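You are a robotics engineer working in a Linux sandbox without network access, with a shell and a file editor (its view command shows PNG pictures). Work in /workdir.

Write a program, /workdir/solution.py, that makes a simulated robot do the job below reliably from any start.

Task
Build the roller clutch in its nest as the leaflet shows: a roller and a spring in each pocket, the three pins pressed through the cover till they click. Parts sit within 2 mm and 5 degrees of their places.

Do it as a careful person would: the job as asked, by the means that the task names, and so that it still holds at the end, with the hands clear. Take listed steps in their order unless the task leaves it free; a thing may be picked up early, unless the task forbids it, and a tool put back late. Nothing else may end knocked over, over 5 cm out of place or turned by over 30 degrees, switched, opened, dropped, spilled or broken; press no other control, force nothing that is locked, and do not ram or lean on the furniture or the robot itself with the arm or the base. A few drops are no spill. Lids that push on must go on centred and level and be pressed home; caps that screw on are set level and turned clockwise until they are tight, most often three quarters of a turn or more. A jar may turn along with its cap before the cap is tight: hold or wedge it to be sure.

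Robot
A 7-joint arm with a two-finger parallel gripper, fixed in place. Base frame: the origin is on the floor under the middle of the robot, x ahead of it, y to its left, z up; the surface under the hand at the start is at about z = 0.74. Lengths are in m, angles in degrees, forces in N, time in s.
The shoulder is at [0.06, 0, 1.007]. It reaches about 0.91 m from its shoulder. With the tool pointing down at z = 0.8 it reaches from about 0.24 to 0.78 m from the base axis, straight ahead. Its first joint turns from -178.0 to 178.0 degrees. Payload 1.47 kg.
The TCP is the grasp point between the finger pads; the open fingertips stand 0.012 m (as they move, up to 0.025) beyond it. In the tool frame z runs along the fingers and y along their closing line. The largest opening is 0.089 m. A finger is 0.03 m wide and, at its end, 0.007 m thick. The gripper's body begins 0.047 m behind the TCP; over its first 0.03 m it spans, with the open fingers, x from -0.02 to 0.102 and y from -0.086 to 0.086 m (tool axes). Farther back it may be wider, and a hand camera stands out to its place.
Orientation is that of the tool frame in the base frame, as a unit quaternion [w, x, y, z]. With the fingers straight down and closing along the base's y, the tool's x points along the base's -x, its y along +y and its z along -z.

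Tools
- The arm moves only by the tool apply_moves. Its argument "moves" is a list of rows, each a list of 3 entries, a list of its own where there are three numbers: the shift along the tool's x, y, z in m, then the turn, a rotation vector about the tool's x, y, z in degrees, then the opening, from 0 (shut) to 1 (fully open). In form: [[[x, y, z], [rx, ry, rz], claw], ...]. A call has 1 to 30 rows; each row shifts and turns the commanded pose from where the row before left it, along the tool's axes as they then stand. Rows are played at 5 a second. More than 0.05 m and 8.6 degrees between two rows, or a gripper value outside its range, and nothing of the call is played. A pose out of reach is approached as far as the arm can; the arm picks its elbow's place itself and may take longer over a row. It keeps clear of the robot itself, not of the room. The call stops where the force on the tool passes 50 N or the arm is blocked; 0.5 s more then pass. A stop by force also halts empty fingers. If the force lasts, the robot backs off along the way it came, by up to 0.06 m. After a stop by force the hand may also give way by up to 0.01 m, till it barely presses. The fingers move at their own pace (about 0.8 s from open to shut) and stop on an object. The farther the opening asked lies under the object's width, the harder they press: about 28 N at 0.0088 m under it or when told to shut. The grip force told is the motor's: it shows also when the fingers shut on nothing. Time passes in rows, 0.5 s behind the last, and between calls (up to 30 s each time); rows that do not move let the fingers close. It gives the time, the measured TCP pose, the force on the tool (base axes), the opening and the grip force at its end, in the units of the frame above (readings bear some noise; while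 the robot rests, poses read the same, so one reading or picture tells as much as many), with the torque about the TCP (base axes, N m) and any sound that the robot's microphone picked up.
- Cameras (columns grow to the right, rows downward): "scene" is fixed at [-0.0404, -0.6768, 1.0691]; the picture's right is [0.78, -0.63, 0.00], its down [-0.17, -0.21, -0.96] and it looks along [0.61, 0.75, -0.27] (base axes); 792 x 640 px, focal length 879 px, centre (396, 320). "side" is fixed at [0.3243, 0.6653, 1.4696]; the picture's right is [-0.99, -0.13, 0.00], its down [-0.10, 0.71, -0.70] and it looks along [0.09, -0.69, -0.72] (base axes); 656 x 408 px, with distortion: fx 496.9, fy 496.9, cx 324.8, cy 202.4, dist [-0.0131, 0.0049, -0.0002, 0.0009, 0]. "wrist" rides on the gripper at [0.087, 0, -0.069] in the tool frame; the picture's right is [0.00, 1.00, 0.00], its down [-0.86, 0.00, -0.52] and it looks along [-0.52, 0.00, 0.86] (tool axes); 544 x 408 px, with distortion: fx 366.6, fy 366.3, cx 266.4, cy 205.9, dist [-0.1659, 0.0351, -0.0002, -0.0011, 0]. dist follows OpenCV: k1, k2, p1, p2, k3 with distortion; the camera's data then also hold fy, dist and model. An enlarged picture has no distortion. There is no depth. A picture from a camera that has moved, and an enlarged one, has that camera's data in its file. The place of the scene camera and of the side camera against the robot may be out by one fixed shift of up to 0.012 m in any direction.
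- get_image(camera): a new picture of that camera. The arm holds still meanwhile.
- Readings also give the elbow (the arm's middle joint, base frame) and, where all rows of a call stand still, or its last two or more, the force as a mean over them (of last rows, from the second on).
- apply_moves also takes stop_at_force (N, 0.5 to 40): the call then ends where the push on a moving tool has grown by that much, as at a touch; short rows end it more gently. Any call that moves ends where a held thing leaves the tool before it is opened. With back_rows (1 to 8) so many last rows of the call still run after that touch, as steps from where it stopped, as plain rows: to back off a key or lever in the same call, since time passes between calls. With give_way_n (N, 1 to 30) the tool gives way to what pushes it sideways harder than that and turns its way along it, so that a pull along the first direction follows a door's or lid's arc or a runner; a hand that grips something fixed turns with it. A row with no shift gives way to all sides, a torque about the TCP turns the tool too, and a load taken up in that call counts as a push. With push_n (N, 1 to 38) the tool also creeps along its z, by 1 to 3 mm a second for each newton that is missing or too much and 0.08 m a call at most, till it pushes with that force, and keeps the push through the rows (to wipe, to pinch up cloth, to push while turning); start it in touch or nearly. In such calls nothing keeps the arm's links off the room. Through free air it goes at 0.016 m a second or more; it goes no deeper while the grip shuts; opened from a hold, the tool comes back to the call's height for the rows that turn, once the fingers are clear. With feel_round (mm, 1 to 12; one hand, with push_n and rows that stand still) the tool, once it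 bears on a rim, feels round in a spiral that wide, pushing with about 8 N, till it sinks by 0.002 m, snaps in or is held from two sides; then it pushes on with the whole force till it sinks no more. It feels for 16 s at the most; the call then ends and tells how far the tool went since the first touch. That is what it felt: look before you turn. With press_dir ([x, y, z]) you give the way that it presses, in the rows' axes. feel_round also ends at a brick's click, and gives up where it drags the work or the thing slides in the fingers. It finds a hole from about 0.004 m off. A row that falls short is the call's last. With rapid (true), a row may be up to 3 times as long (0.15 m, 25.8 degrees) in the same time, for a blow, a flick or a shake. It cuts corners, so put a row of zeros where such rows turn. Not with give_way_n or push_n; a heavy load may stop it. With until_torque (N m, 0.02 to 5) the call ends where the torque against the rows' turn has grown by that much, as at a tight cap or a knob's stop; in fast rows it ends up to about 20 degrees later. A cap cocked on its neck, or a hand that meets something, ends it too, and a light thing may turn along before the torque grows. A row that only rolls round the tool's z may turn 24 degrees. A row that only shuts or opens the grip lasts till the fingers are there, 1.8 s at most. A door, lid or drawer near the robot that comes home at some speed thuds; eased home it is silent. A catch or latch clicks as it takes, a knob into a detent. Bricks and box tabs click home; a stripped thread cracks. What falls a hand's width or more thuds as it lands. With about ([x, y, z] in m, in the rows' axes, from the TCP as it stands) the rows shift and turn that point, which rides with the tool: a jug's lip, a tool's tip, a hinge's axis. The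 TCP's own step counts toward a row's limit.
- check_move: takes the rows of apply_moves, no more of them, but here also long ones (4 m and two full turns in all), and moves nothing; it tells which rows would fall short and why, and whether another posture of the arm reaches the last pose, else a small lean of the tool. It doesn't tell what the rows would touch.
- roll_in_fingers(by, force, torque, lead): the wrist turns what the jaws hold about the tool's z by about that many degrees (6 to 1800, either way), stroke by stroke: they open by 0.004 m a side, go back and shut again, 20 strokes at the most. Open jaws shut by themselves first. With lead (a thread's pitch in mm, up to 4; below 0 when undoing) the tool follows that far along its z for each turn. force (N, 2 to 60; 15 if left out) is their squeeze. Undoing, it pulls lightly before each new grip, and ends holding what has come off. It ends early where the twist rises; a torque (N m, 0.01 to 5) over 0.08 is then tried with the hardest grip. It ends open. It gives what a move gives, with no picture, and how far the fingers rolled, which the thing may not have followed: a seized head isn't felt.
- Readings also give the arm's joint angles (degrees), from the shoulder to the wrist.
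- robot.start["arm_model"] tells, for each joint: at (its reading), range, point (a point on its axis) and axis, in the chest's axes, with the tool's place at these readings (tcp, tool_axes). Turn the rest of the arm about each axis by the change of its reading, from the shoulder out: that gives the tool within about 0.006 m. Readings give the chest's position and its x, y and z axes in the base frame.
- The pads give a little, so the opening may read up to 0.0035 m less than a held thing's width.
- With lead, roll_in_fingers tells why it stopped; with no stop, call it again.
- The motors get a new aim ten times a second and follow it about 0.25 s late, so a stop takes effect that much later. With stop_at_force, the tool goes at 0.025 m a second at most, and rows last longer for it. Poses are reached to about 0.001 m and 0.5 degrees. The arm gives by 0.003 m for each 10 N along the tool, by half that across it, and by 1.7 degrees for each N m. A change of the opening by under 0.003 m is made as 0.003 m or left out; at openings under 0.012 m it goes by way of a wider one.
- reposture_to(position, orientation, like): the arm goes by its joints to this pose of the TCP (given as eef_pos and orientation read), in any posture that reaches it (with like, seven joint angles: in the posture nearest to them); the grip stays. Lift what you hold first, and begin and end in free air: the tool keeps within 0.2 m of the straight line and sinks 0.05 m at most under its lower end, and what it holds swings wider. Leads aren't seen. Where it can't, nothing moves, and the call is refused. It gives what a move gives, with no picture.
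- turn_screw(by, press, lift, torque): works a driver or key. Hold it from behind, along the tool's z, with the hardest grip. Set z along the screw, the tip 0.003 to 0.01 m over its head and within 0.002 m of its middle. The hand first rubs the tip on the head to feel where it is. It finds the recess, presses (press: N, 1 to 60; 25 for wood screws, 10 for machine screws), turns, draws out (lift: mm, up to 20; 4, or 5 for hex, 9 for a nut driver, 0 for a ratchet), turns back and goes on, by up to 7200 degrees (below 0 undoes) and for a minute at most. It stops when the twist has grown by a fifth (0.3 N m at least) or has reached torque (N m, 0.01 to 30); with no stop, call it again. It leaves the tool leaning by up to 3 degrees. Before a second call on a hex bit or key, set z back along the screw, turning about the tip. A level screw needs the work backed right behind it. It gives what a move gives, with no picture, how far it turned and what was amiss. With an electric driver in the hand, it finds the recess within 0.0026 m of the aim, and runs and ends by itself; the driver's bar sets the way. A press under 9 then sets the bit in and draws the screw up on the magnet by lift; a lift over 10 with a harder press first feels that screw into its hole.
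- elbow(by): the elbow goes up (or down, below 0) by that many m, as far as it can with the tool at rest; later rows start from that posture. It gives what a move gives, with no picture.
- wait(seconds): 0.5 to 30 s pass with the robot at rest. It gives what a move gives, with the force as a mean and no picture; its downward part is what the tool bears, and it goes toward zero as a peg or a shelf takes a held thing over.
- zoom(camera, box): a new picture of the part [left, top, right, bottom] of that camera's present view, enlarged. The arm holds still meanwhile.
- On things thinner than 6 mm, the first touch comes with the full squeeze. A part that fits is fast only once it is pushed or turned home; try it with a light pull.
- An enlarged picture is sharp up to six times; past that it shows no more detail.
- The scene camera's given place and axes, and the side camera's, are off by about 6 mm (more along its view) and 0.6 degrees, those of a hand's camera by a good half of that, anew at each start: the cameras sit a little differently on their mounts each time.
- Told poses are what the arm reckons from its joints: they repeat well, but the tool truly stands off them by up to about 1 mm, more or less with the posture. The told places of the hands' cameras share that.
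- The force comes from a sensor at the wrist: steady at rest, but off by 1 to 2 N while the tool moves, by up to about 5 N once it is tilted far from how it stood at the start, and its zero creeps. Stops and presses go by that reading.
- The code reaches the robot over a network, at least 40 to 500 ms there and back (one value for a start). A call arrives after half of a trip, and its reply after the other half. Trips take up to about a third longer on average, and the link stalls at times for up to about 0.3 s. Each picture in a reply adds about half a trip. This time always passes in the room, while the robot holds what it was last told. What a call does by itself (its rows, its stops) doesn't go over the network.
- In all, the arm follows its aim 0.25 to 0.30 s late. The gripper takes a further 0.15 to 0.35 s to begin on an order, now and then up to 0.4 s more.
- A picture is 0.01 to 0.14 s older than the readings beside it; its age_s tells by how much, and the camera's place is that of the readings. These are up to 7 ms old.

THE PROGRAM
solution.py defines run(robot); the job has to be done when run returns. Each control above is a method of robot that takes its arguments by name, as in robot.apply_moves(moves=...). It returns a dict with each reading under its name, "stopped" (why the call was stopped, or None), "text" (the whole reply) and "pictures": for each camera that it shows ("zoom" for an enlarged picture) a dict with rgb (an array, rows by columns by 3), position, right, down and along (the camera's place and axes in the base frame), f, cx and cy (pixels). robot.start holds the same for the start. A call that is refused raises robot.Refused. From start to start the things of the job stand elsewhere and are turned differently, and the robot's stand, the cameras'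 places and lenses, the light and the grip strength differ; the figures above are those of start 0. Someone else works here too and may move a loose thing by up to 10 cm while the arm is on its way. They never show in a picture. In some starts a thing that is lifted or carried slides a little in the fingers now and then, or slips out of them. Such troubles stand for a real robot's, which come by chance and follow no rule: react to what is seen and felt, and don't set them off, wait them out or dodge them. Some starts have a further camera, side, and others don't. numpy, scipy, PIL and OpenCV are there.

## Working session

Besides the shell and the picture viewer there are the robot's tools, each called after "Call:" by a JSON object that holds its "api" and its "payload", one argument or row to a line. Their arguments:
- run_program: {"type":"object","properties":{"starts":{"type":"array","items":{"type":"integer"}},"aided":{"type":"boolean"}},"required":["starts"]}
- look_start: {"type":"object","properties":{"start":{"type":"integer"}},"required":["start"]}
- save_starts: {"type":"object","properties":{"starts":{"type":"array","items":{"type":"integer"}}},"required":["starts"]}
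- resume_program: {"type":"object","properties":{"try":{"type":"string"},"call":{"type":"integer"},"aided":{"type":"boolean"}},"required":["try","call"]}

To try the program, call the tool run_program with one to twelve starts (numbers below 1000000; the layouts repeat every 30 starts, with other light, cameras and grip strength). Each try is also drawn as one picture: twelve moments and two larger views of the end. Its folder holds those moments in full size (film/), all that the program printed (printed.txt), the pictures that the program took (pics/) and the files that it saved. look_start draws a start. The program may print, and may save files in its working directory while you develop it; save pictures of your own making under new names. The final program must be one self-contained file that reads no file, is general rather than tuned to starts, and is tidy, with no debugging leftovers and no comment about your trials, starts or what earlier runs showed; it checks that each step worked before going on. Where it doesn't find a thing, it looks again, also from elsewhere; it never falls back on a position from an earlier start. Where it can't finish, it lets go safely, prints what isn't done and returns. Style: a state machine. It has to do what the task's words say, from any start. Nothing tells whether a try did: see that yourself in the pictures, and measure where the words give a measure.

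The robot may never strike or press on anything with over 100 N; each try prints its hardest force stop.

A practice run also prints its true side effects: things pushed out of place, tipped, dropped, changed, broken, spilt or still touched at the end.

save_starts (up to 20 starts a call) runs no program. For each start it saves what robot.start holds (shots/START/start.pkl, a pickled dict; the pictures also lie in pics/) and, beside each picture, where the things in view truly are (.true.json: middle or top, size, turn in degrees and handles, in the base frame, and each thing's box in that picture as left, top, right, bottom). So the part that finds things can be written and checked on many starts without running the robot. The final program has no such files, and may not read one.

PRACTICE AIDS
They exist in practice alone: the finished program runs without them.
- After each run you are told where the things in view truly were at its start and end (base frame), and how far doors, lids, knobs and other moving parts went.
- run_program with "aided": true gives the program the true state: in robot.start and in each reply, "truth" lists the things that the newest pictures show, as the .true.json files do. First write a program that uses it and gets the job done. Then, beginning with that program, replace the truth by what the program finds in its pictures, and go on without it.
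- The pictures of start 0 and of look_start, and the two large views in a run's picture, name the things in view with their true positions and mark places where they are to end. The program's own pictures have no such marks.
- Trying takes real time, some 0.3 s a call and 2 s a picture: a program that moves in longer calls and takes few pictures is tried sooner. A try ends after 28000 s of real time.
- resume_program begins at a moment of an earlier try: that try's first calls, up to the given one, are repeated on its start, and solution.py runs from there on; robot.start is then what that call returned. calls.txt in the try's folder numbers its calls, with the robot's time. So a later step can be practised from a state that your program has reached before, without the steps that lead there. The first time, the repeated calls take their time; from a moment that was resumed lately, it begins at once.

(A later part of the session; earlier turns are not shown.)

```bash
cd /workdir && cat src/e_find.py src/f_map.py
```

```text
# ---------------------------------------------------------------- finding the parts

SMALL = ("roller", "spring", "pin")
MIRROR = np.diag([1.0, -1.0, 1.0])      # a spring that stands on its other end looks like its mirror image


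@dataclass(eq=False)
class Part:
    kind: str
    pose: Pose
    score: float = 0.0

    @property
    def shape(self):
        return SHAPES[self.kind]

    @property
    def middle(self):
        return self.pose(self.shape.middle)

    @property
    def corners(self):
        return self.pose(self.shape.hull)

    @property
    def level(self):
        """The height of its lowest point."""
        return self.corners[:, 2].min()

    @property
    def upright(self):
        tilt = self.pose.tilt
        tilt = tilt if self.kind in ("pin", "race", "cover") else min(tilt, 180 - tilt)
        return tilt < (8 if self.kind in SMALL else 3)


def cell_of(points):
    at = np.clip(np.rint((np.asarray(points)[..., :2] - CORNER) / CELL), 0, vec(*CELLS) - 1).astype(int)
    return at[..., 0], at[..., 1]


def from_point(p):
    return np.hypot(GRID[..., 0] - p[0], GRID[..., 1] - p[1])


def level_edges(view, z):
    """A picture's edge pixels laid on a level: places, directions of their normals, and length of each."""
    rows, columns = np.nonzero(view.edge)
    pixels, angle = np.c_[columns, rows].astype(float), view.normal[rows, columns].astype(float)
    points = view.onto_level(pixels, z)
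    along = view.onto_level(pixels + np.c_[-np.sin(angle), np.cos(angle)], z) - points
    return points, np.arctan2(along[:, 0], -along[:, 1]), np.linalg.norm(along, axis=1)


def peaks(votes, least, spacing, most):
    found = np.argwhere((votes == ndimage.maximum_filter(votes, int(spacing / CELL))) & (votes > least))
    return [GRID[i, j] for i, j in sorted(found, key=lambda at: -votes[at[0], at[1]])[:most]]


def round_spots(views, rims, where):
    """Places where level circles (radius, height) may have their centre."""
    votes = np.zeros(CELLS)
    for view in views:
        tally = np.zeros(CELLS)
        for radius, z in rims:
            points, angle, length = level_edges(view, z)
            for side in (-radius, radius):
                centres = points[:, :2] + side * np.c_[np.cos(angle), np.sin(angle)]
                np.add.at(tally, cell_of(centres), length / radius)
        votes = np.maximum(votes, cv2.GaussianBlur(tally, (0, 0), 1.2))
    return peaks(votes * where, 0.08, 30, 6)


def small_spots(views, where):
    """Places where edges of all directions crowd together, as they do round a small part."""
    votes, weights = np.zeros(CELLS), np.full(CELLS, 1e-3)
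    for view in views:
        points, angle, length = level_edges(view, 13)
        sums = np.zeros((3, *CELLS))
        for layer, weight in zip(sums, (1, np.cos(2 * angle), np.sin(2 * angle))):
            np.add.at(layer, cell_of(points), length * weight)
            layer[:] = cv2.GaussianBlur(layer, (0, 0), 5 / CELL) / CELL ** 2
        steepness = view.camera.p[2] / np.hypot(view.camera.p[2], from_point(view.camera.p))
        weight = view.laid_flat(True, 13, 12) * steepness ** 6
        votes += weight * (sums[0] - np.hypot(sums[1], sums[2]))
        weights += weight
    return [spot for spot in peaks(votes / weights, 0.07, 14, 600) if where[cell_of(spot)]]


def attitudes(kind):
    """The ways in which a part of this kind may stand, lean or lie."""
    def spun(axes, period, step):
        return [turn(z=angle) @ axes for angle in range(0, period, step)]

    level, lying = np.eye(3), turn(y=90)
    if kind == "housing":
        return spun(level, 120, 4)
    if kind == "roller":
        return [level] + spun(lying, 180, 20) + spun(turn(y=50), 360, 45)
    if kind == "pin":
        return [level, turn(y=180)] + spun(turn(y=84), 360, 20) + spun(turn(y=35), 360, 30) + spun(turn(y=60), 360, 30)
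    if kind == "spring":
        return [*spun(level, 180, 15), *spun(MIRROR, 180, 15), *spun(lying, 360, 15), *spun(lying @ turn(z=90), 360, 15)]
    leaning = spun(turn(y=10), 360, 60) + spun(turn(y=21), 360, 30) + spun(turn(y=32), 360, 20)
    return [level] + leaning + (spun(lying, 360, 15) if kind == "race" else [])


def resting(kind, axes, spot, level):
    """The pose with that attitude whose middle is over `spot` and whose lowest point is on `level`."""
    shape = SHAPES[kind]
    p = spot - axes @ shape.middle
    return Pose((p[0], p[1], level - (shape.hull @ axes[2]).min()), axes)


def seeing(views, point, most=4, margin=6):
    """The pictures that show a point, the most central first."""
    shown = [view for view in views if view.shows(view.project(point), margin * view.scale(point))]
    return sorted(shown, key=lambda view: np.abs(view.project(point) / view.size - 0.5).max())[:most]


def colour_at(views, point, bench_hue):
    """Blueness and brightness (as log ratios) of a small patch, against those of the bench."""
    shades = []
    for view in views:
        patch = view.project(point + np.array(list(product((-1.5, 0, 1.5), (-1.5, 0, 1.5), (0,)))))
        shades.append((float(np.median(view.lookup(view.hue, patch)[:, 1])) - bench_hue[1],
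                       float(np.median(view.lookup(view.light, patch))) - np.percentile(np.float32(view.light[::8, ::8]), 65)))
    return np.median(shades, axis=0)


def colour_suits(views, part, bench_hue):
    """Springs are blue, pins have a black head, the ring is bronze, and rollers are grey unless they mirror something."""
    point = part.pose({"pin": (0, 0, 20.5), "ring": (20.5, 0, 8)}.get(part.kind, part.shape.middle))
    blueness, brightness = colour_at(views, point, bench_hue)
    if part.kind == "roller":
        return any(abs(blue) < 0.3 and bright > -1.1 for blue, bright in (colour_at([view], point, bench_hue) for view in views))
    suits = {"spring": blueness > 0.35, "pin": abs(blueness) < 0.3 and brightness < -0.5, "ring": blueness < -0.3}
    return suits.get(part.kind, True)


def match_holes(views, pose):
    """The cover turned about its own axis till its holes lie where the pictures show them."""
    turned_poses = [pose @ Pose(axes=turn(z=angle)) for angle in range(0, 120, 4)]
    return max(turned_poses, key=lambda trial: slide(views, SHAPES["cover"], trial, 0, 1.5)[1])


def identify(views, kinds, spot, level, reach, bench_hue=None):
    """The part, of one of these kinds, that best explains the pictures near a spot; None if none does."""
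    trials = []
    for kind in kinds:
        stride = 1.5 if reach > 7 or kind not in SMALL else 1.0
        slid = [slide(views, SHAPES[kind], resting(kind, axes, spot, level), reach, stride) for axes in attitudes(kind)]
        ranked = sorted(slid, key=lambda trial: -trial[1] - 0.05 * (trial[0].tilt == 0))
        for pose, _ in ranked[:5 if kind == "spring" else 3]:
            part = Part(kind, pose)
            play = STANDING if part.upright else FREE
            if kind == "cover":
                pose = match_holes(views, fit(views, part.shape, pose, play * (1, 1, 2, 1, 1, 0), 2.5)[0])
            if kind == "housing" or colour_suits(views, part, bench_hue):
                part.pose, part.score = fit(views, part.shape, pose, play)
                trials.append((part.score + 0.06 * (play is STANDING), part))
    return max(trials, key=lambda trial: trial[0], default=(0, None))[1]


def find_large(views, kind, where, bench_hue=None):
    """The best match for the housing, ring, race or cover among the places that `where` allows."""
    rims = {"housing": [(50, HOUSING_TOP)], "ring": [(23.7, 8), (17.3, 8)],
            "race": [(20.5, 34), (17.4, 34), (23.7, 20)], "cover": [(50, 6), (28, 17), (21.7, 17)]}[kind]
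    if kind == "housing":
        searches = [(0, PLATE_TOP, 3)]
    else:
        searches = [(0, 0, 4.5), (16, 0, 12), (PLATE_TOP, PLATE_TOP, 6)]
    best = Part(kind, Pose())
    for raised, level, reach in searches:
        for spot in round_spots(views, [(radius, z + raised) for radius, z in rims], where):
            close = seeing(views, spot + SHAPES[kind].middle, 1 if kind == "housing" else 3)
            part = identify(close, [kind], spot, level, reach, bench_hue) if close and best.score < 0.47 else None
            best = part if part and part.score > best.score else best
    return best


def reconcile(views, poses):
    """The camera's error on its mount, and the housing's pose, that reconcile these sightings of it."""
    marks = circle(45, HOUSING_TOP, count=6)[:, :3]
    seen = [view.camera.inverse()(pose(marks)) for view, pose in zip(views, poses)]

    def unpack(x):
        return Pose(x[:3], turn(*x[3:6])), Pose(poses[0].p + x[6:9], turn(z=poses[0].yaw + x[9]))

    def misfit(x):
        error, housing = unpack(x)
        gaps = [x[:3] * 0.1, x[3:6] * 0.7]
        for view, q in zip(views, seen):
            model = (view.told @ error).inverse()(housing(marks))
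            gaps.append((model[:, :2] / model[:, 2:] * q[:, 2:] - q[:, :2]).ravel())
        return np.concatenate(gaps)

    return unpack(least_squares(misfit, np.zeros(10), loss="soft_l1", f_scale=0.3).x)


def sight_mount(views, housing):
    """The camera's error on its mount and the housing's pose, from pictures of the housing from all sides."""
    shape, error = SHAPES["housing"], Pose()
    for reach, angles, heights in ((11, (-3, 0, 3), (-8, -4, 0, 4, 8)), (3, (0, 60), (0,))):
        starts = [housing @ Pose(z * UP, turn(z=angle)) for angle, z in product(angles, heights)]
        sightings = []
        for view in views:
            view.camera = view.told @ error
            pose = max((slide([view], shape, start, reach) for start in starts), key=lambda trial: trial[1])[0]
            pose, score = fit([view], shape, fit([view], shape, pose, STANDING, 2.5)[0], STANDING, 1.0)
            sightings += [(view, pose)] * int(score > 0.4)
        sightings = max(([(view, pose) for view, pose in sightings if abs(wrap(pose.yaw - start.yaw)) < 6] for start in starts),
                        key=len)
        if len(sightings) < len(views) - 2:
            raise Mishap("the housing is not clearly seen")
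        error, housing = reconcile(*zip(*sightings))
    return error, housing


# ---------------------------------------------------------------- the map of the bench

def disc(radius):
    size = 2 * int(radius / CELL) + 1
    return cv2.getStructuringElement(cv2.MORPH_ELLIPSE, (size, size))


def grown(mask, by):
    return cv2.dilate(mask.astype(np.uint8), disc(by)) > 0


def shrunk(mask, by):
    return ~grown(~mask, by)


def blocks(mask, side):
    """Those pieces of a mask that squares of this side fit into."""
    size = 2 * int(side / CELL / 2) + 1
    return cv2.morphologyEx(mask.astype(np.uint8), cv2.MORPH_OPEN, np.ones((size, size), np.uint8)) > 0


class Bench:
    """Where the bench top is bare, and how high the fixed things on it stand."""
    CONVEYOR_HEIGHT, BEARING_HEIGHT, POST_HEIGHT, GUARD_HEIGHT = 60.0, 30.0, 26.0, 240.0
    LEAFLET_SLOPE, POST_CIRCLE = 1.75, 64.0

    def __init__(self, housing, views):
        self.housing = housing
        self.hue = np.median(np.float32([view.hue[::8, ::8] for view in views]).reshape(-1, 2), axis=0)
        self.zone = (np.abs(GRID[..., 1] - housing.p[1]) < 530) & (from_point(SHOULDER) < 850) & (GRID[..., 0] > 265)
        self.bare, self.wood, self.blue, self.brass, self.yellow = (np.zeros(CELLS, bool) for _ in range(5))
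        self.heights = np.zeros(CELLS)

    def learn(self, views):
        """Sorts what the pictures show by hue: bare bench, the trays, the nest's posts and the conveyor's end plate."""
        for view in views:
            greenness, blueness = cv2.split(cv2.blur(np.float32(view.hue) - self.hue, (5, 5)))
            bare = view.even & (np.abs(greenness) < 0.017) & (np.abs(blueness) < 0.04)
            self.bare |= view.laid_flat(cv2.morphologyEx(np.uint8(bare), cv2.MORPH_OPEN, np.ones((7, 7), np.uint8)) > 0, 0)
            self.wood |= view.laid_flat((blueness < -0.25) & (blueness > -0.8), PLATE_TOP)
            self.blue |= view.laid_flat(blueness > 0.4, PLATE_TOP)
            self.brass |= view.laid_flat(blueness < -0.6, self.POST_HEIGHT)
            yellow = ndimage.binary_dilation((greenness > 0.22) & (blueness < -0.7), iterations=3)
            self.yellow |= view.laid_flat(yellow, 3) & view.laid_flat(yellow, self.CONVEYOR_HEIGHT - 10)

    def settle(self, parts):
        """Works out the heights, leaving out these large loose parts."""
        for part in parts:
            if part.pose.tilt < 6 and part.level < 5:
                self.bare |= from_point(part.pose.p) < part.shape.radius + 3
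        end_plate = ndimage.binary_opening(self.yellow & (GRID[..., 1] > self.housing.p[1]), np.ones((30, 1)))
        conveyor = np.maximum.accumulate(end_plate, axis=1)
        labels = ndimage.label(shrunk(self.bare & ~conveyor, 2))[0]
        bare = grown(labels == np.bincount(labels[labels > 0]).argmax(), 10) & self.bare
        before_plate = np.roll(conveyor, -4, axis=1) & ~conveyor
        taken = blocks(~bare & ~before_plate | conveyor, 30)
        trays = grown(shrunk(grown(self.wood, 8), 20), 22)
        bearings = grown(shrunk(grown(self.blue, 24), 44), 30)
        radius = from_point(self.housing.p)
        unknown = blocks(taken & ~trays & ~bearings & (radius > 102), 24)
        behind = unknown & (GRID[..., 0] > self.housing.p[0] + 100)
        depth = np.cumsum(behind, axis=0)
        depth -= np.maximum.accumulate(np.where(behind, 0, depth), axis=0)
        guard = unknown & (GRID[..., 1] < self.housing.p[1] - 545) & (GRID[..., 0] < 330)
        layers = [(radius < 51, HOUSING_TOP), (grown(self.brass, 2) & (radius < self.POST_CIRCLE), self.POST_HEIGHT),
                  (conveyor, self.CONVEYOR_HEIGHT), (behind, np.minimum(13 + self.LEAFLET_SLOPE * CELL * depth, 240)),
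                  (guard, self.GUARD_HEIGHT), (unknown, self.CONVEYOR_HEIGHT), (taken & bearings, self.BEARING_HEIGHT),
                  (taken, PLATE_TOP)]
        self.heights = np.select(*map(list, zip(*layers)))

    def with_parts(self, parts):
        heights = self.heights.astype(np.float32)
        for part in parts:
            corners = part.corners
            footprint = np.zeros(CELLS, np.uint8)
            cv2.fillConvexPoly(footprint, cv2.convexHull(np.int32(np.c_[cell_of(corners)[::-1]])), 1)
            heights = np.maximum(heights, footprint * np.float32(corners[:, 2].max()))
        return heights


def find_on_housing(views, kind, bench, built):
    """The best match for a part of that kind that has come down on the clutch instead of in its seat."""
    def seated(part):
        return any(other.kind == kind and apart(part.middle, other.middle) < 10
                   and part.middle[2] < other.corners[:, 2].max() + 3.3 for other in built)

    levels = {"pin": (50, 42), "cover": (58, 49), "race": (44, 35)}.get(kind, (44, 37))
    if kind in SMALL:
        spots = [bench.housing.p + 36 * toward(angle) for angle in range(0, 360, 30)]
    else:
        spots = [bench.housing.p + (x, y, 0) for x in (-22, 0, 22) for y in (-22, 0, 22)]
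    found = [identify(views, [kind], spot, level, 11, bench.hue) for spot, level in product(spots, levels)]
    found = [part for part in found if part and part.level > min(levels) - 5 and not seated(part)]
    return max(found, key=lambda part: part.score, default=Part(kind, Pose()))


def find_large_parts(views, bench, kinds, doubted):
    """The parts of these kinds that lie about, away from the places in `doubted`."""
    found = []
    for kind in kinds:
        where = grown(shrunk(bench.bare | bench.wood, 8), SHAPES[kind].radius + 22) & bench.zone
        for place, gap in [(bench.housing.p, 55)] + [(p, 15) for p in doubted] + [(part.middle, 30) for part in found]:
            where &= from_point(place) > gap
        found += [part for part in [find_large(views, kind, where, bench.hue)] if part.score > 0.31]
    return found


def small_part_at(views, bench, spot):
    """The roller, spring or pin near a spot; things close to a fixture are believed less, as its edges mislead."""
    close = seeing(views, spot + 12 * UP, 3, margin=3)
    if not close:
        return None
    around = np.array([colour_at(close, spot + (x, y, 12), bench.hue) for x, y in product((-10, -5, 0, 5, 10), repeat=2)])
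    kinds = ["roller"] + ["spring"] * int(around[:, 0].max() > 0.35) + ["pin"] * int(around[:, 1].min() < -0.5)
    ground = bench.heights[cell_of(spot + circle(11, 0)[:, :3])]
    found = [identify(close, kinds, spot, level, 12, bench.hue) for level in (0, PLATE_TOP) if level in ground]
    found = [part for part in found if part and part.score > 0.2 and bench.heights[cell_of(part.middle)] <= PLATE_TOP]
    for part in found:
        body = part.pose(np.array(list(product((-4, 0, 4), (-4, 0, 4), (1, 6, 12, 18)))))
        part.score *= min(np.mean([view.lookup(view.hidden, view.project(body)) == 0 for view in close]) + 0.1, 1)
        cramped = bench.heights[cell_of(part.middle + circle(13, 0)[:, :3])].max() > 0
        if part.kind != "spring":
            part.score += 0.08 - cramped * (0.08 + 0.1 * (not part.upright) + 0.1 * (bench.heights[cell_of(part.middle)] > 0))
    return max(found, key=lambda part: part.score, default=None)


def find_small_parts(views, bench, larger):
    """All rollers, springs and pins that lie about; a second round finds those that stand close to another."""
    where = bench.zone & grown(bench.heights <= PLATE_TOP, 6)
    for part in larger + [Part("housing", bench.housing)]:
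        where &= from_point(part.middle) > part.shape.radius - 2
        for view in views:
            view.hide(part.pose(part.shape.hull * (1.03, 1.03, 1)))
    distinct = []
    for _ in range(2):
        found = [small_part_at(views, bench, spot) for spot in small_spots(views, where)]
        near = np.zeros(CELLS, bool)
        for part in sorted(filter(None, found), key=lambda part: -part.score):
            if all(apart(part.middle, other.middle) > 10.5 for other in distinct):
                distinct.append(part)
                if part.score > 0.3:
                    near |= from_point(part.middle) < 34
                    for view in views:
                        view.hide(part.middle + 1.25 * (part.corners - part.middle))
        where &= near
    return distinct
```

```bash
cd /workdir && cat src/g_plan.py; cat dev/dbg.py dev/sum.py dev/lg.sh dev/show.py dev/ed.py
```

```text
# ---------------------------------------------------------------- choosing grasps

@dataclass
class Hold:
    """How a kind of part is held for fitting it."""
    width: float      # between the pads
    band: tuple       # the heights on the part that the pads can bear on
    tips: tuple       # heights of the fingertips above the part's foot, the best first
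    offset: float     # of the part from the middle of the pads, to keep them off the race or the hub
    entered: float    # its foot is in the seat once it is below this height
    pressing: tuple   # opening of the fingers and their greatest force for pressing it home


HOLDS = {
    "ring": Hold(48.0, (0, 8), (2.5,), 0, 43.0, (14, 12)),
    "race": Hold(42.0, (20, 33), (22.5,), 0, 28.0, (30, 15)),
    "cover": Hold(56.6, (6, 17), (8.0,), 0, 47.0, (42, 18)),
    "roller": Hold(12.0, (0, 19), (13.2, 14.7), 7.5, 39.5, (0, 10)),
    "spring": Hold(8.7, (0, 19), (13.2, 14.7), 7.5, 39.5, (0, 8)),
    "pin": Hold(12.0, (16, 25), (18.0,), 5, 42.3, (0, 36)),
}
STEEPEST, SHALLOWEST = 63.0, -27.0


@dataclass(eq=False)
class Grasp:
    """`purpose` is "fit" (into the clutch), "shift" (to a free spot) or "erect" (stand it up on one)."""
    purpose: str
    p: np.ndarray
    yaw: float
    pitch: float
    width: float
    cost: float
    opening: float = 0.0

    @property
    def tool(self):
        return tool_pose(self.p, self.yaw, self.pitch)


@lru_cache(maxsize=64)
def hand_points(width):
    """Points all over the hand, close together at the fingertips."""
    clouds = []
    for index, (low, high) in enumerate(hand_boxes(width)):
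        spacing = (3, 3.5, 8) if index < 4 else (9, 12, 30)
        ticks = [np.linspace(a, b, int((b - a) / step) + 2) for a, b, step in zip(low, high, spacing)]
        clouds.append(np.array(list(product(*ticks))))
    return np.vstack(clouds)


def grasp_points(width):
    """Points on the hand and in the gap between its fingertips, where nothing but the part may be."""
    gap = product(np.linspace(-15, 15, 9), np.linspace(-width / 2, width / 2, int(width / 4) + 1), [fingertip(width)])
    return np.vstack([hand_points(width), list(gap)])


class Obstacles:
    """The map's heights with the loose parts on it, for telling how much room a pose leaves."""
    MARGINS = ((8, 0.0), (4, 0.4), (2, 1.0), (0, 2.5))

    def __init__(self, bench, parts):
        heights = bench.with_parts(parts)
        self.heights = {margin: cv2.dilate(heights, disc(margin)) for margin in (0, 2, 4, 8, 20)}

    def depth(self, points, margin):
        """How deep each point is in the obstacles once they are widened by a margin."""
        return self.heights[margin][cell_of(points)] - points[..., 2]

    def crowding(self, points):
        """0 with room all round, up to 2.5 for a near miss, and 6 or more for an overlap."""
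        for margin, cost in self.MARGINS:
            depth = self.depth(points, margin)
            if depth.max() < -0.7:
                return cost
        return 6 + np.minimum(depth[depth > -0.7] + 1, 10).sum() / 20


def fitting_grasps(part, side):
    """Upright grasps; `side` tells whether the part is to sit on the camera's side of the pads' middle."""
    hold = HOLDS[part.kind]
    yaws = part.pose.yaw + vec(0, 180) if part.kind == "spring" else np.arange(0, 360, 10.0)
    for yaw, (rank, tips) in product(yaws, enumerate(hold.tips)):
        p = part.pose.p - side * hold.offset * toward(yaw)
        p[2] = part.level + tips + fingertip(hold.width)
        yield Grasp("fit", p, yaw, 0.0, hold.width, 0.5 * rank)


def pad_grasps(purpose, point, yaw, pitch, width, cost, floor):
    """Grasps with `point` at various places on the pads that keep the fingertips above `floor`."""
    axes, slope = tool_pose(point, yaw, pitch).axes, np.radians(pitch)
    for across, back in product((0, -4, -7, -10, -11.5, -13, 4, 7, 10, 11.5, 13), (2, 3.5, 5, 7)):
        if point[2] - back * np.cos(slope) - 15 * abs(np.sin(slope)) - across * np.sin(slope) > floor:
            bite = min(back, 15 - abs(across), 5)
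            p = point - axes @ (across, 0, fingertip(width) - back)
            yield Grasp(purpose, p, yaw, pitch, width, cost + 0.25 * (5 - bite) + 0.01 * abs(across))


def width_along(part, yaw):
    if part.kind == "spring" or abs(part.pose.axes[:, 2] @ toward(yaw + 90)) > 0.7:
        return float(np.ptp(part.corners @ toward(yaw + 90)))
    return HOLDS[part.kind].width


def shifting_grasps(part):
    """Grasps, leaning outward if need be, for taking a part elsewhere just as it stands or lies."""
    hold, level = HOLDS[part.kind], part.level
    if part.kind not in SMALL and not part.upright and part.pose.tilt < 60:
        return
    if part.upright:
        point, floor = part.middle + (part.shape.height / 2 - 3.5) * UP, level + (hold.band[0] if part.kind != "pin" else 0) + 1.2
        yaws = part.pose.yaw + np.arange(0, 360, 90.0) if part.kind == "spring" else np.arange(0, 360, 15.0)
    else:
        point, floor = part.pose((0, 0, np.mean(hold.band))), level + 1.2
        yaws = heading(part.pose.axes[:, 2]) + np.arange(0, 360, 90.0 if part.pose.tilt > 75 else 180.0)
    for yaw, pitch in product(yaws, (0, 10, 20, 30, 40, 50)):
        if pitch == 0 or abs(wrap(yaw - bearing(point))) < 100:
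            backward = part.kind != "roller" and toward(yaw) @ part.pose.axes[:, 2] > 0.5
            yield from pad_grasps("shift", point, yaw, pitch, width_along(part, yaw), 3.2 + 0.02 * pitch + backward, floor)


def erecting_grasps(part):
    """Grasps at the upper end of a part that lies or leans, from which a swing of the wrist stands it up."""
    poses, clear = [part.pose], 0 if part.kind in SMALL else HOLDS[part.kind].band[0] + 0.5
    if part.kind == "roller":
        poses.append(part.pose @ Pose((0, 0, part.shape.height), turn(y=180)))
    for pose in poses:
        point = pose((0, 0, part.shape.height - {"pin": 4.5, "ring": 2.0}.get(part.kind, 3.0)))
        for yaw, swing in ((heading(pose.axes[:, 2]) + 180, -pose.tilt), (heading(pose.axes[:, 2]), pose.tilt)):
            width = width_along(part, yaw)
            for pitch in (*np.arange(SHALLOWEST, STEEPEST + 1, 9.0), -swing):
                if not (SHALLOWEST - 4 <= pitch + swing <= STEEPEST and SHALLOWEST - 10 <= pitch <= STEEPEST):
                    continue
                cost = 0.5 + 0.01 * max(abs(pitch), abs(pitch + swing))
                for grasp in pad_grasps("erect", point, yaw, pitch, width, cost, part.level + 0.9):
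                    tips = grasp.tool([(x, 0, fingertip(width)) for x in (-15, 15)])
                    if pose.inverse()(tips)[:, 2].min() > clear:
                        yield grasp


def settling_grasps(part, side):
    """The grasps that get a part on toward its seat: fitting it if it stands, else standing it up."""
    return fitting_grasps(part, side) if part.upright else erecting_grasps(part)


def cheapest(grasps, obstacles, limit):
    """The cheapest of these grasps that is within reach, the room that it leaves counted in; None if all pass the limit."""
    best, reachable = None, {}
    for grasp in sorted(grasps, key=lambda grasp: grasp.cost):
        if grasp.cost >= limit:
            break
        attitude = grasp.yaw, grasp.pitch
        if attitude not in reachable:
            reachable[attitude] = within_reach(grasp.tool) and within_reach(grasp.tool.shifted(60 * UP))
        for spare, extra in ((10, 0), (5, 0.5)) if reachable[attitude] else ():
            opening = max(round(grasp.width) + spare, 14)
            lift = grasp.tool.axes[:, 2] * (fingertip(grasp.width) - fingertip(opening))
            cost = grasp.cost + extra + obstacles.crowding(grasp.tool(grasp_points(opening)) + lift)
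            if cost < limit:
                best, limit, grasp.opening = grasp, cost, opening
    return best


def best_grasp(part, side, obstacles, shunned, liked_yaw):
    """The best way to take hold of a part; grasps like those in `shunned` have failed before."""
    grasps = [*shifting_grasps(part), *settling_grasps(part, side)]
    for grasp in grasps:
        grasp.cost += abs(wrap(grasp.yaw - bearing(grasp.p))) / 300 + min(abs(wrap(grasp.yaw - liked_yaw)), 40) / 200
        grasp.cost += 4 * sum(apart(grasp.p, old.p) < 40 and abs(wrap(grasp.yaw - old.yaw)) < 25
                              and grasp.purpose == old.purpose for old in shunned)
    return cheapest(grasps, obstacles, 16)


def ready_for_grasp(part, side, obstacles):
    """Whether a part put down there, give or take a little, needs no further shift."""
    return all(cheapest(settling_grasps(Part(part.kind, Pose(part.pose.p, turn(z=slack) @ part.pose.axes)), side), obstacles, 2.6)
               for slack in (-8, 8))


def free_spot(part, held, pitch, side, bench, obstacles, vacated):
    """The tool pose, at that pitch, for setting a held part down where the next grasp has room."""
    room = ndimage.distance_transform_edt(obstacles.heights[0] == 0) * CELL - part.shape.radius
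    radius = from_point(SHOULDER)
    usable = (room > 30) & (radius > 340) & (radius < 640) & (np.abs(GRID[..., 1] - bench.housing.p[1]) < 420)
    for place in vacated:
        usable &= from_point(place) > 40
    cost = np.where(usable & (GRID[..., 0] > 310), from_point(part.middle) - 4 * np.minimum(room, 60), np.inf)[::12, ::12]
    spots = GRID[::12, ::12].reshape(-1, 3)[np.argsort(cost, axis=None)[:np.isfinite(cost).sum()]]
    second_best = None
    for spot, twist in product(spots, sorted(range(-120, 121, 20), key=abs)):
        axes = tool_pose(spot, bearing(spot) + twist, pitch).axes @ held.axes
        placed = Part(part.kind, resting(part.kind, axes, spot, 0))
        tool = placed.pose @ held.inverse()
        if not (within_reach(tool) and within_reach(tool.shifted(90 * UP))):
            continue
        if obstacles.crowding(tool(hand_points(round(HOLDS[part.kind].width) + 16)) + 3 * UP) > 0:
            continue
        second_best = second_best or tool
        if not placed.upright and placed.pose.tilt < 70 or ready_for_grasp(placed, side, obstacles):
            return tool
    if second_best is None:
        raise Mishap("there is no free spot on the bench")
    return second_best




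# ================= development logging
import time as _t, os as _os, sys as _sys, random as _random
_CFG=dict(drop=0,displace=0,drops=0,stop=99,mishaps=5)
#CFG
np.set_printoptions(precision=2,suppress=True,linewidth=200)
_LOG=open('log.txt','w'); _N=[0]; _J=[None]; _T={}; _RNG=_random.Random(); _L={}
_NAMES={'clutch roller':'roller','accordion spring':'spring','bronze thrust ring':'ring','inner race':'race','clutch cover':'cover','locking pin':'pin'}
def _p(*a): print(*a,file=_LOG,flush=True)
def _draw(v,shape,pose,name):
    im=v.rgb[...,::-1].copy()
    for u in v.trace(shape,pose)[1]: cv2.circle(im,tuple(np.int32(u*16)),13,(0,0,255),-1,cv2.LINE_AA,4)
    cv2.imwrite(f'o{_N[0]:04d}_{name}.jpg',im)
def _things(o):
    t=o.get('truth') or []
    if isinstance(t,dict): t=t.get('things',[])
    return [(_NAMES[x['name']],np.array(x['centre'])*1e3-[0,0,740],x['yaw'],x['tilt']) for x in t if x['name'] in _NAMES]
class _R:
    def __init__(s,r): s.r=r; s.start=r.start; s.Refused=r.Refused; s.drops=0
    def __getattr__(s,k):
        def f(**kw):
            j=_J[0]; o=None
            if k=='apply_moves' and j.arm.gripped and s.drops<_CFG['drops'] and _L.get('state') in('carry','insert'):
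                rows=kw['moves']; rate=_CFG['drop'].get(j.part.kind,0) if isinstance(_CFG['drop'],dict) else _CFG['drop']
                at=next((i for i in range(len(rows)) if _RNG.random()<rate),None)
                if at is not None:
                    s.drops+=1; w=(j.arm.width+3.5)/89
                    cut=rows[:at]+[[r[0],r[1],w] for r in (rows[at:at+3]+[[[0,0,0],[0,0,0],0]]*3)[:4]]
                    o=dict(s.r.apply_moves(**{**kw,'moves':cut[:30]})); o['stopped']='INJECTED the held thing left the tool'
            if o is None: o=getattr(s.r,k)(**kw)
            _N[0]+=1
            if k=='zoom': _T['now']=_things(o); _T.setdefault('all',[]).extend(_T['now'])
            else:
                a=j.arm; p=1000*vec(*o['eef_pos'])-a.origin
                opt={x:y for x,y in kw.items() if x not in('moves','position','orientation','like')}
                extra=[x for x in o if x not in ('stopped','text','clock','eef_pos','orientation','ft_force','ft_torque','grip_width','gripper_force','joint angles','elbow','chest position','chest axes','pictures','truth','mean force',"joints allow a turn about the tool's z of") and not x.startswith('stopped in')]
                _p(f"   #{_N[0]} t{o['clock']} {k} n{len(kw.get('moves',[]))} {opt or ''} p{np.round(p,1)} e{np.round(p-a.aim.p,1)} w{o['grip_width']*1e3:.1f} F{o['ft_force']} J{np.int32(o['joint angles']).tolist()}",(o['stopped'] or '')[:90])
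                if extra and k!='elbow': _p('  NOTE',_N[0],{x:o[x] for x in extra})
            return o
        return f
def _wrap(cls,name,after):
    g=getattr(cls,name)
    def f(*a,**k):
        r=g(*a,**k); after(r,*a,**k); return r
    f.__name__=name; setattr(cls,name,f)
def _locals(cls,name,after):
    """calls after(locals, result) when the method returns"""
    g=getattr(cls,name); code=g.__code__
    def f(*a,**k):
        box={}
        def prof(fr,ev,arg):
            if ev=='return' and fr.f_code is code: box.update(fr.f_locals)
        old=_sys.getprofile(); _sys.setprofile(prof)
        try: return g(*a,**k)
        finally:
            _sys.setprofile(old)
            try: after(box)
            except Exception as e: _p('  (log)',name,repr(e))
    f.__name__=name; setattr(cls,name,f)
def _state(name):
    g=getattr(Job,name)
    def f(s):
        _L['state']=name
        _p(f"{name} #{_N[0]} {s.seat.kind}{s.seats.index(s.seat)}")
        if name=='survey': _T['all']=[]
        if name=='approach' and s.seats.index(s.seat)>=_CFG['stop']: return s.finish
        try: return g(s)
        except Exception as e: _p('!!',name,repr(e)); raise
    f.__name__=name; setattr(Job,name,f)
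def _d(p): return f'{p.kind} {np.round(p.middle,1)} y{p.pose.yaw:.0f} t{p.pose.tilt:.0f}{"m" if np.linalg.det(p.pose.axes)<0 else ""} s{p.score:.2f}'
def _near(kind,p):
    c=[t for t in _T.get('now',[]) if t[0]==kind and np.linalg.norm(t[1]-p)<14]
    return min(c,key=lambda t:np.linalg.norm(t[1]-p)) if c else None
def _surveyed(r,s):
    _p('  parts',' | '.join(_d(p) for p in s.parts if p.score>0.25))
    seen=[]
    for t in _T['all']:
        if any(np.linalg.norm(t[1]-q)<3 for q in seen): continue
        seen.append(t[1])
        if not any(p.kind==t[0] and np.linalg.norm(p.middle-t[1])<7 for p in s.parts+s.built()):
            _p(f'  MISSED {t[0]} {t[1]} r{apart(t[1],s.housing.p):.0f} y{t[2]} t{t[3]}')
_wrap(Job,'search_housing',_surveyed)
_wrap(Job,'survey',lambda r,s:_surveyed(r,s) if s.surveys==1 else 0)
_wrap(Job,'approach',lambda r,s:_p(f'  grasp {s.grasp.purpose} {s.grasp.p} tw{wrap(s.grasp.yaw-bearing(s.grasp.p)):.0f} pitch{s.grasp.pitch} c{s.grasp.cost:.2f} o{s.grasp.opening}') if r==s.pick else 0)
def _sh(b):
    _p(f"  housing {b['self'].housing.p[:2]} yaw{b['self'].housing.yaw:.2f} z{b['pose'].p[2]:.1f} s{b['score']:.2f}")
_locals(Job,'locate_housing',_sh)
def _hd(b):
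    s=b['self']; e=b['held']; h=b['tool'].inverse()@b['pose']; m=b['shape'].middle
    t=_near(s.part.kind,(s.arm.pose@e)(m)); tr=f" true{np.round(s.arm.pose.inverse()(t[1]+[0,0,740]-s.arm.origin)-e(m),1)} t{t[3]}" if t else ''
    _p(f"  held exp{e.p} dfoot{h.p-e.p} dmid{h(m)-e(m)} rot{Rotation.from_matrix(h.axes@e.axes.T).as_rotvec(degrees=True)} s{b['score']:.2f}{tr}"); _draw(b['view'],b['shape'],b['pose'],'held')
_locals(Job,'sight_held',_hd)
_locals(Job,'insert',lambda b:_p(f"  reached {b['reached']:.1f} offset {np.round(turn(z=-b['self'].housing.yaw-b['seat'].outward)@b['offset'],1)[:2]} slant {b['slant']}"))
def _li(b):
    s,seat,e=b['self'],b['seat'],b['error']; t=_near(seat.kind,b['pose'](SHAPES[seat.kind].middle))
    tr=f" true{np.round(b['place'].inverse()(t[1])-SHAPES[seat.kind].middle,1)} y{wrap(t[2]-b['place'].yaw,180 if seat.kind=='spring' else 120):.0f} t{t[3]}" if t else ''
    _p(f"  seat {seat.kind}{s.seats.index(seat)} {int(seat.filled)} d{np.round(e.p,1)} y{e.yaw:.1f} s{b['score']:.2f}{tr}")
_locals(Job,'look_into',_li)
_locals(Job,'press',lambda b:_p(f"  proud {b['proud']:.1f} clicks {b['arm'].clicks}"))
_wrap(Job,'gauge',lambda r,s:_p(f'  origin {s.arm.origin}'))
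_ta=Job.tool_at
def _tool_at(s,foot):
    p=_ta(s,foot)
    if s.seat.kind=='roller' and _CFG['displace']:
        t=_L.setdefault(id(s.seat),_RNG.uniform(1.5,9.3) if _RNG.random()<_CFG['displace'] else 0)
        p=p.shifted(t*toward(s.housing.yaw+s.seat.outward+90))
    return p
Job.tool_at=_tool_at
_id=identify
def identify(views,kinds,spot,level,reach,hue=None):
    r=_id(views,kinds,spot,level,reach,hue)
    if reach in(6,17) and _L['state']=='approach':
        t=_near(kinds[0],r.middle if r else spot)
        _p('  inspect' if reach==6 else '  wider',_d(r) if r else None,'foot',r.level.round(1) if r else '','moved',np.round(r.middle-spot,1) if r else '',f'true{t[1]} y{t[2]} t{t[3]}' if t else '')
        if r:
            for i,v in enumerate(views): _draw(v,r.shape,r.pose,f'part{i}')
    return r
_foh=find_on_housing
def find_on_housing(*a):
    r=_foh(*a); _p('  stray',_d(r)); return r
_cal=reconcile
def reconcile(v,p):
    r=_cal(v,p); _p('  calib',len(v),r[0].p,Rotation.from_matrix(r[0].axes).as_rotvec(degrees=True),r[1].p,r[1].yaw); return r
for _n in ('find_housing','calibrate','survey','search_housing','approach','pick','set_down','carry','insert','press','check','recover','finish'): _state(_n)
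def run(robot):
    import resource,traceback
    _RNG.seed(int(np.asarray(robot.start['pictures']['wrist']['rgb'],int).sum())+_CFG.get('seed',0))
    j=Job(_R(robot)); _J[0]=j; j.MOST_MISHAPS=_CFG['mishaps']
    try: j.run()
    except Exception: _p('CRASH',traceback.format_exc()); raise
    _p('cpu',round(_t.process_time()),'MB',resource.getrusage(0).ru_maxrss//1024,'done',sum(s.done for s in j.seats),'clock',j.arm.reply['clock'])
import sys,re,glob
for d in sorted(glob.glob(f'/workdir/runs/{sys.argv[1]}*')):
    A=open(d+'/log.txt').read().splitlines(); L=[l for l in A if not l.startswith('   #')]; T='\n'.join(L)
    print('==',d.split('/')[-1],L[-1][:60] if L[-1].startswith('cpu') else 'CUT '+L[-1][:100])
    cur='';out=[];st=''
    for i,l in enumerate(A):
        g=re.match(r'(\w+) #(\d+) (\w*)',l)
        if g: cur=g[3]; n=g[2]; st=g[1]
        if l.startswith('!!'): out.append(f'\n  !{cur}#{n} '+re.sub(r"; the commanded.*|Mishap|the move ended early |stopped in |[()']| out of the fingers",'',l[3:])[:80]+('*' if 'INJECTED' in A[i-1]+A[i-2] else ''))
        if l.startswith('  MISSED'): out.append('['+re.sub(r'[ .]+',' ',l.strip())+']')
        g=re.match(r'  stray (.*) s(0\.(3[0-9]|[4-9].))',l)
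        if g: out.append('['+re.sub(r' +',' ',l.strip())+']')
        if 'reposture' in l: out.append('[unwind]')
        g=re.match(r'  grasp (shift|erect).*pitch(\d+|-\d+)',l)
        if g: out.append(f'[{g[1]} {cur} p{g[2]}]')
        g=re.match(r'  held .*dfoot\[(.*?)\] dmid.*rot\[(.*?)\] s(\S+)(.*)',l)
        if g:
            a=[float(x) for x in g[1].split()]; r=[float(x) for x in g[2].split()]
            if abs(a[0]*.77+a[2]*.64)>1.5 or abs(a[2])>2.5 or abs(r[1])>3 or float(g[3])<0.35: out.append(f'[slid {cur}#{n} x{a[0]:.1f} z{a[2]:.1f} r{r[1]:.0f} s{g[3]}{re.sub(" +"," ",g[4])}]')
        g=re.match(r'  reached (\S+) offset \[(.*?)\] slant (\d+)',l)
        if g and (any(float(x) for x in g[2].split()) or g[3]!='0'): out.append(f'[{cur} {",".join(g[2].split())}{" slant" if g[3]!="0" else ""}]')
        g=re.match(r'  proud (\S+)',l)
        if g and abs(float(g[1]))>0.9: out.append(f'[{cur} PROUD {g[1]}]')
        g=re.match(r'  inspect (None|.* s0.[0-3])',l)
        if g: out.append(f'[unseen {cur}#{n}]')
    o=[];last=None;c=0
    for x in out+['']:
        k=re.sub(r'#\d+','',x)
        if k==last: c+=1; continue
        if c: o.append(f'x{c+1}')
        o.append(x); last=k; c=0
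    print(' ',' '.join(o)[:1500])
    P={};Q={}
    for g in re.finditer(r'seat (\w+) 1 d\[(.*?)\] y(\S+) s\S+(?: true.*y(\S+))?',T): P[g[1]]=g
    print('  t',*[g[2].split()[1] for k,g in P.items() if k[:2]=='ro'],'| yaw',*[g[3]+(f'({g[4]})' if g[4] else '') for k,g in P.items() if k[0] in'sc'],'| snaps',T.count("'snap'"))
#!/bin/sh
# lg.sh run pattern before after : compact log excerpt
grep -n -B${3:-6} -A${4:-6} -- "$2" /workdir/runs/$1/log.txt | sed 's/^[0-9]*[-:]//; s/apply_moves //; s/  */ /g; s/stop_at_force/saf/; s/{.rapid.: False}//; s/{.rapid.: True}/R/; s/; the commanded.*//' | cut -c1-${5:-170}
import sys,os; sys.path.insert(0,'/workdir/dev')
from lib import *; from mont import mont
run,cols,w=sys.argv[1],int(sys.argv[2]),int(sys.argv[3]); P=pics(run); fs=[]
for a in sys.argv[4:]:
    n=min(k for k in P if k>=int(a)); im=cv2.imread(P[n]); cv2.putText(im,str(n),(4,24),0,0.8,(0,255,255),2); fs.append(im)
if os.path.exists('/workdir/pics/a.png'): os.remove('/workdir/pics/a.png')
mont(fs,'/workdir/pics/a.png',cols,w); print(fs[0].shape)
def sub(f,a,b,n=1):
    f='/workdir/'+f; s=open(f).read(); assert a in s,(f,a); open(f,'w').write(s.replace(a,b) if n==0 else s.replace(a,b,n))
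def between(f,a,b,new):
    f='/workdir/'+f; s=open(f).read(); i=s.index(a); j=s.index(b,i+1) if b else len(s); open(f,'w').write(s[:i]+new+s[j:])
```

```bash
cd /workdir && ls runs | tail -12; python3 dev/sum.py 018 | grep -E '^==|^  t'; grep -n -A22 'approach #[0-9]* spring' runs/018_start15/log.txt | grep -v '   #' | sed 's/  */ /g' | cut -c1-190 | head -90
```

```text
016_start9
017_start9
018_start1
018_start11
018_start12
018_start14
018_start15
018_start16
018_start17
018_start18
018_start19
018_start6
== 018_start1 cpu 436 MB 330 done 1 clock 863.7
  t | yaw | snaps 0
== 018_start11 cpu 78 MB 311 done 18 clock 894.8
  t -0.3 -0.4 -0.4 0.6 1. 0.4 | yaw -0.1(-0) 0.9(3) 1.1(2) -0.9(-0) 0.2(-0) 0.5(-0) -0.1(-37) | snaps 3
== 018_start12 cpu 68 MB 317 done 18 clock 845.9
  t -0.4 0. 1.6 1.1 -0.1 -0.1 | yaw 0.2(0) 2.9(3) 0.1(0) -0.3(0) -0.0(0) 0.2(0) -0.5(-38) | snaps 3
== 018_start14 cpu 47 MB 322 done 18 clock 777.2
  t 0.6 -0.1 -0.1 -0.5 0.2 0.2 | yaw -1.1(-0) 0.1(1) 1.2(2) 0.9(2) -0.0(1) -0.3(1) -0.8(-37) | snaps 3
== 018_start15 cpu 89 MB 328 done 18 clock 788.1
  t 1.4 -0. -0.2 0.6 1. -0.1 | yaw 5.6(8) 4.0(6) 2.6(3) -1.1(-2) 0.1(0) 0.8(2) -0.1(-37) | snaps 3
== 018_start16 cpu 53 MB 323 done 18 clock 868.1
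  t 0.3 0.8 0.9 2. -0.5 -0.5 | yaw 0.1(-0) -0.8(-0) 0.5(-0) -0.1(-0) 0.3(-0) 3.4(5) -0.7(-38) | snaps 3
== 018_start17 cpu 226 MB 331 done 18 clock 1387.6
  t -0.3 0.1 -0.5 -0.6 9.4 0.2 | yaw -0.3(1) -2.4(-4) -0.1(-0) -1.0(-1) -1.1(-0) -0.1(-0) -0.1(-39) | snaps 3
== 018_start18 cpu 106 MB 323 done 18 clock 992.6
  t -0.5 0.2 0.7 0.6 0.3 -0.5 | yaw 2.3(4) 1.4(3) 0.4(-0) -0.7(-1) 1.2(2) -2.5(-2) 0.0(-39) | snaps 3
== 018_start19 cpu 75 MB 323 done 18 clock 917.5
  t 0. 0.1 0.7 0.8 0.4 -0.4 | yaw 4.8(6) 1.4(3) 0.3(0) -0.9(-1) 1.7(2) 0.1(0) -0.7(-38) | snaps 3
== 018_start6 cpu 72 MB 321 done 18 clock 929.9
  t -0.1 0.1 0.4 0.9 0. -0.6 | yaw -0.9(0) -0.9(0) -1.6(0) 3.1(5) -0.5(1) -0.9(0) 0.7(-38) | snaps 3
245:approach #225 spring8
248- inspect spring [702.8 228. 10. ] y-2 t0 s0.68 foot 0.5 moved [1.5 1.2 0.6] true[703. 227. 9.] y-2.0 t0
249- grasp fit [695.28 228.18 38.6 ] tw-21 pitch0.0 c0.09 o19
250-pick #229 spring8
254-carry #232 spring8
256- housing [567.76 70.59] yaw89.79 z0.6 s0.62
257- held exp[ 7.38 0. 39.03] dfoot[0.22 0.22 0.04] dmid[0.27 0.05 0.04] rot[-1.03 -0.34 -1.36] s0.72 true[ 0. -0.3 -0.5] t1
258-insert #235 spring8
265- reached 31.3 offset [0. 0.] slant 20
266-check #241 spring8
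--
270:approach #244 spring9
273- inspect spring [400.6 83.7 10.1] y12 t0 s0.73 foot 0.6 moved [-0.2 0.4 -1.2] true[401. 83. 9.] y12.0 t0
274- grasp fit [393.25 82.2 38.6 ] tw-2 pitch0.0 c0.01 o19
275-pick #248 spring9
279-carry #251 spring9
281- housing [567.96 70.68] yaw89.73 z0.4 s0.62
282- held exp[ 7.24 -0. 38.53] dfoot[-0.42 -0.01 0.3 ] dmid[-0.43 -0.06 0.3 ] rot[-0.3 0.02 -2.74] s0.70 true[ 0.2 0.1 -0.7] t0
283-insert #254 spring9
288- reached 31.3 offset [0. 0.] slant 0
289-check #258 spring9
291- housing [567.85 70.76] yaw89.76 z0.9 s0.63
292- seat spring9 1 d[ 0.6 -0.3 0. ] y3.1 s0.40 true[-0.5 0.5 -0.5] y6 t0
293:approach #261 spring10
296- inspect spring [725. 87.9 10.3] y138 t0 s0.68 foot 0.8 moved [0.8 1.1 2. ] true[725. 87. 9.] y-41.0 t0
297- grasp shift [720.75 83.14 32.86] tw41 pitch20 c3.75 o20
298-pick #265 spring10
302-set_down #268 spring10
304- held exp[-5.42 0.02 33.37] dfoot[ 0.37 -0.23 0.05] dmid[ 0.37 -0.38 0.05] rot[-0.51 -0.01 -1.34] s0.77 true[ 0.8 1.2 -0.9] t0
309:approach #274 spring10
312- inspect spring [695.9 60.3 10. ] y96 t0 s0.72 foot 0.5 moved [-0.1 0.9 0.3] true[696. 59. 9.] y-85.0 t0
313- grasp fit [696.72 52.86 38.6 ] tw91 pitch0.0 c0.31 o19
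314-pick #278 spring10
318-carry #281 spring10
320- housing [567.79 70.93] yaw89.77 z0.3 s0.59
321- held exp[ 7.23 -0.03 38.59] dfoot[ 0.24 -0.04 -0.87] dmid[ 0.36 -0.06 -0.87] rot[-0.1 -0.74 -2.91] s0.73 true[-0.9 0.7 -1.2] t0
322-insert #284 spring10
327- reached 31.1 offset [0. 0.] slant 0
328-check #288 spring10
330- housing [567.7 70.71] yaw89.74 z0.5 s0.54
331- seat spring10 1 d[-0.2 -0.2 0. ] y2.0 s0.46 true[-0.5 0.2 -0.5] y3 t0
332:approach #291 spring11
335- inspect spring [458.5 71.1 10.5] y43 t0 s0.72 foot 1.0 moved [0.5 0. 0.5] true[458. 70. 9.] y-139.0 t0
336- grasp fit [453.01 66. 38.6 ] tw33 pitch0.0 c0.11 o19
337-pick #295 spring11
341-carry #298 spring11
343- housing [568.03 71.07] yaw89.82 z0.3 s0.66
344- held exp[ 7.16 -0.02 38.21] dfoot[ 0.52 0.07 -0.46] dmid[ 0.65 0.04 -0.46] rot[-0.2 -0.78 -2.3 ] s0.71 true[-0.6 0.4 -0.3] t0
345-insert #301 spring11
350- reached 32.3 offset [0. 0.] slant 0
351-check #305 spring11
353- housing [567.8 70.74] yaw89.83 z0.5 s0.48
354- seat spring11 1 d[-0.4 0.2 0. ] y-1.0 s0.44 true[ 0. 0.3 -0.5] y-2 t0
355:approach #308 spring12
358- inspect spring [669.7 150.6 9.9] y94 t0 s0.71 foot 0.4 moved [0.2 4.1 3.3] true[670. 150. 9.] y92.0 t0
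361- inspect spring [669.5 150.6 10.4] y93 t0 s0.69 foot 0.9 moved [-0.2 -0. 0.9] true[670. 150. 9.] y92.0 t0
362- grasp fit [669.17 158.13 38.6 ] tw78 pitch0.0 c0.27 o19
363-pick #316 spring12
367-carry #319 spring12
369- housing [567.99 71.27] yaw89.74 z0.4 s0.58
370- held exp[-7.34 -0.03 39.23] dfoot[-0.27 0.03 0.2 ] dmid[-0.14 -0.09 0.2 ] rot[-0.72 -0.78 -3.25] s0.67 true[ 0.2 -0.1 -0.8] t0
371-insert #322 spring12
376- reached 30.5 offset [0. 0.] slant 0
377-check #326 spring12
--
381:approach #329 spring13
384- inspect spring [563.1 -41.6 10.2] y23 t0 s0.65 foot 0.7 moved [1.8 1.3 0.4] true[563. -43. 9.] y-158.0 t0
385- grasp fit [570.02 -38.7 38.6 ] tw27 pitch0.0 c0.09 o19
386-pick #333 spring13
390-carry #336 spring13
392- housing [567.56 70.9 ] yaw89.79 z0.4 s0.71
393- held exp[-7.49 -0. 38.4 ] dfoot[-1.47 -0.1 0.43] dmid[-0.99 -0.15 0.45] rot[-0.24 -2.87 -3.29] s0.67 true[-0.6 0.1 -1.1] t0
394-insert #339 spring13
399- reached 31.8 offset [0. 0.] slant 0
400-check #343 spring13
402- housing [567.71 70.57] yaw89.71 z0.1 s0.52
403- seat spring8 1 d[-0. -0.4 0. ] y5.6 s0.43 true[-0.3 -0.1 -0.5] y8 t0
```

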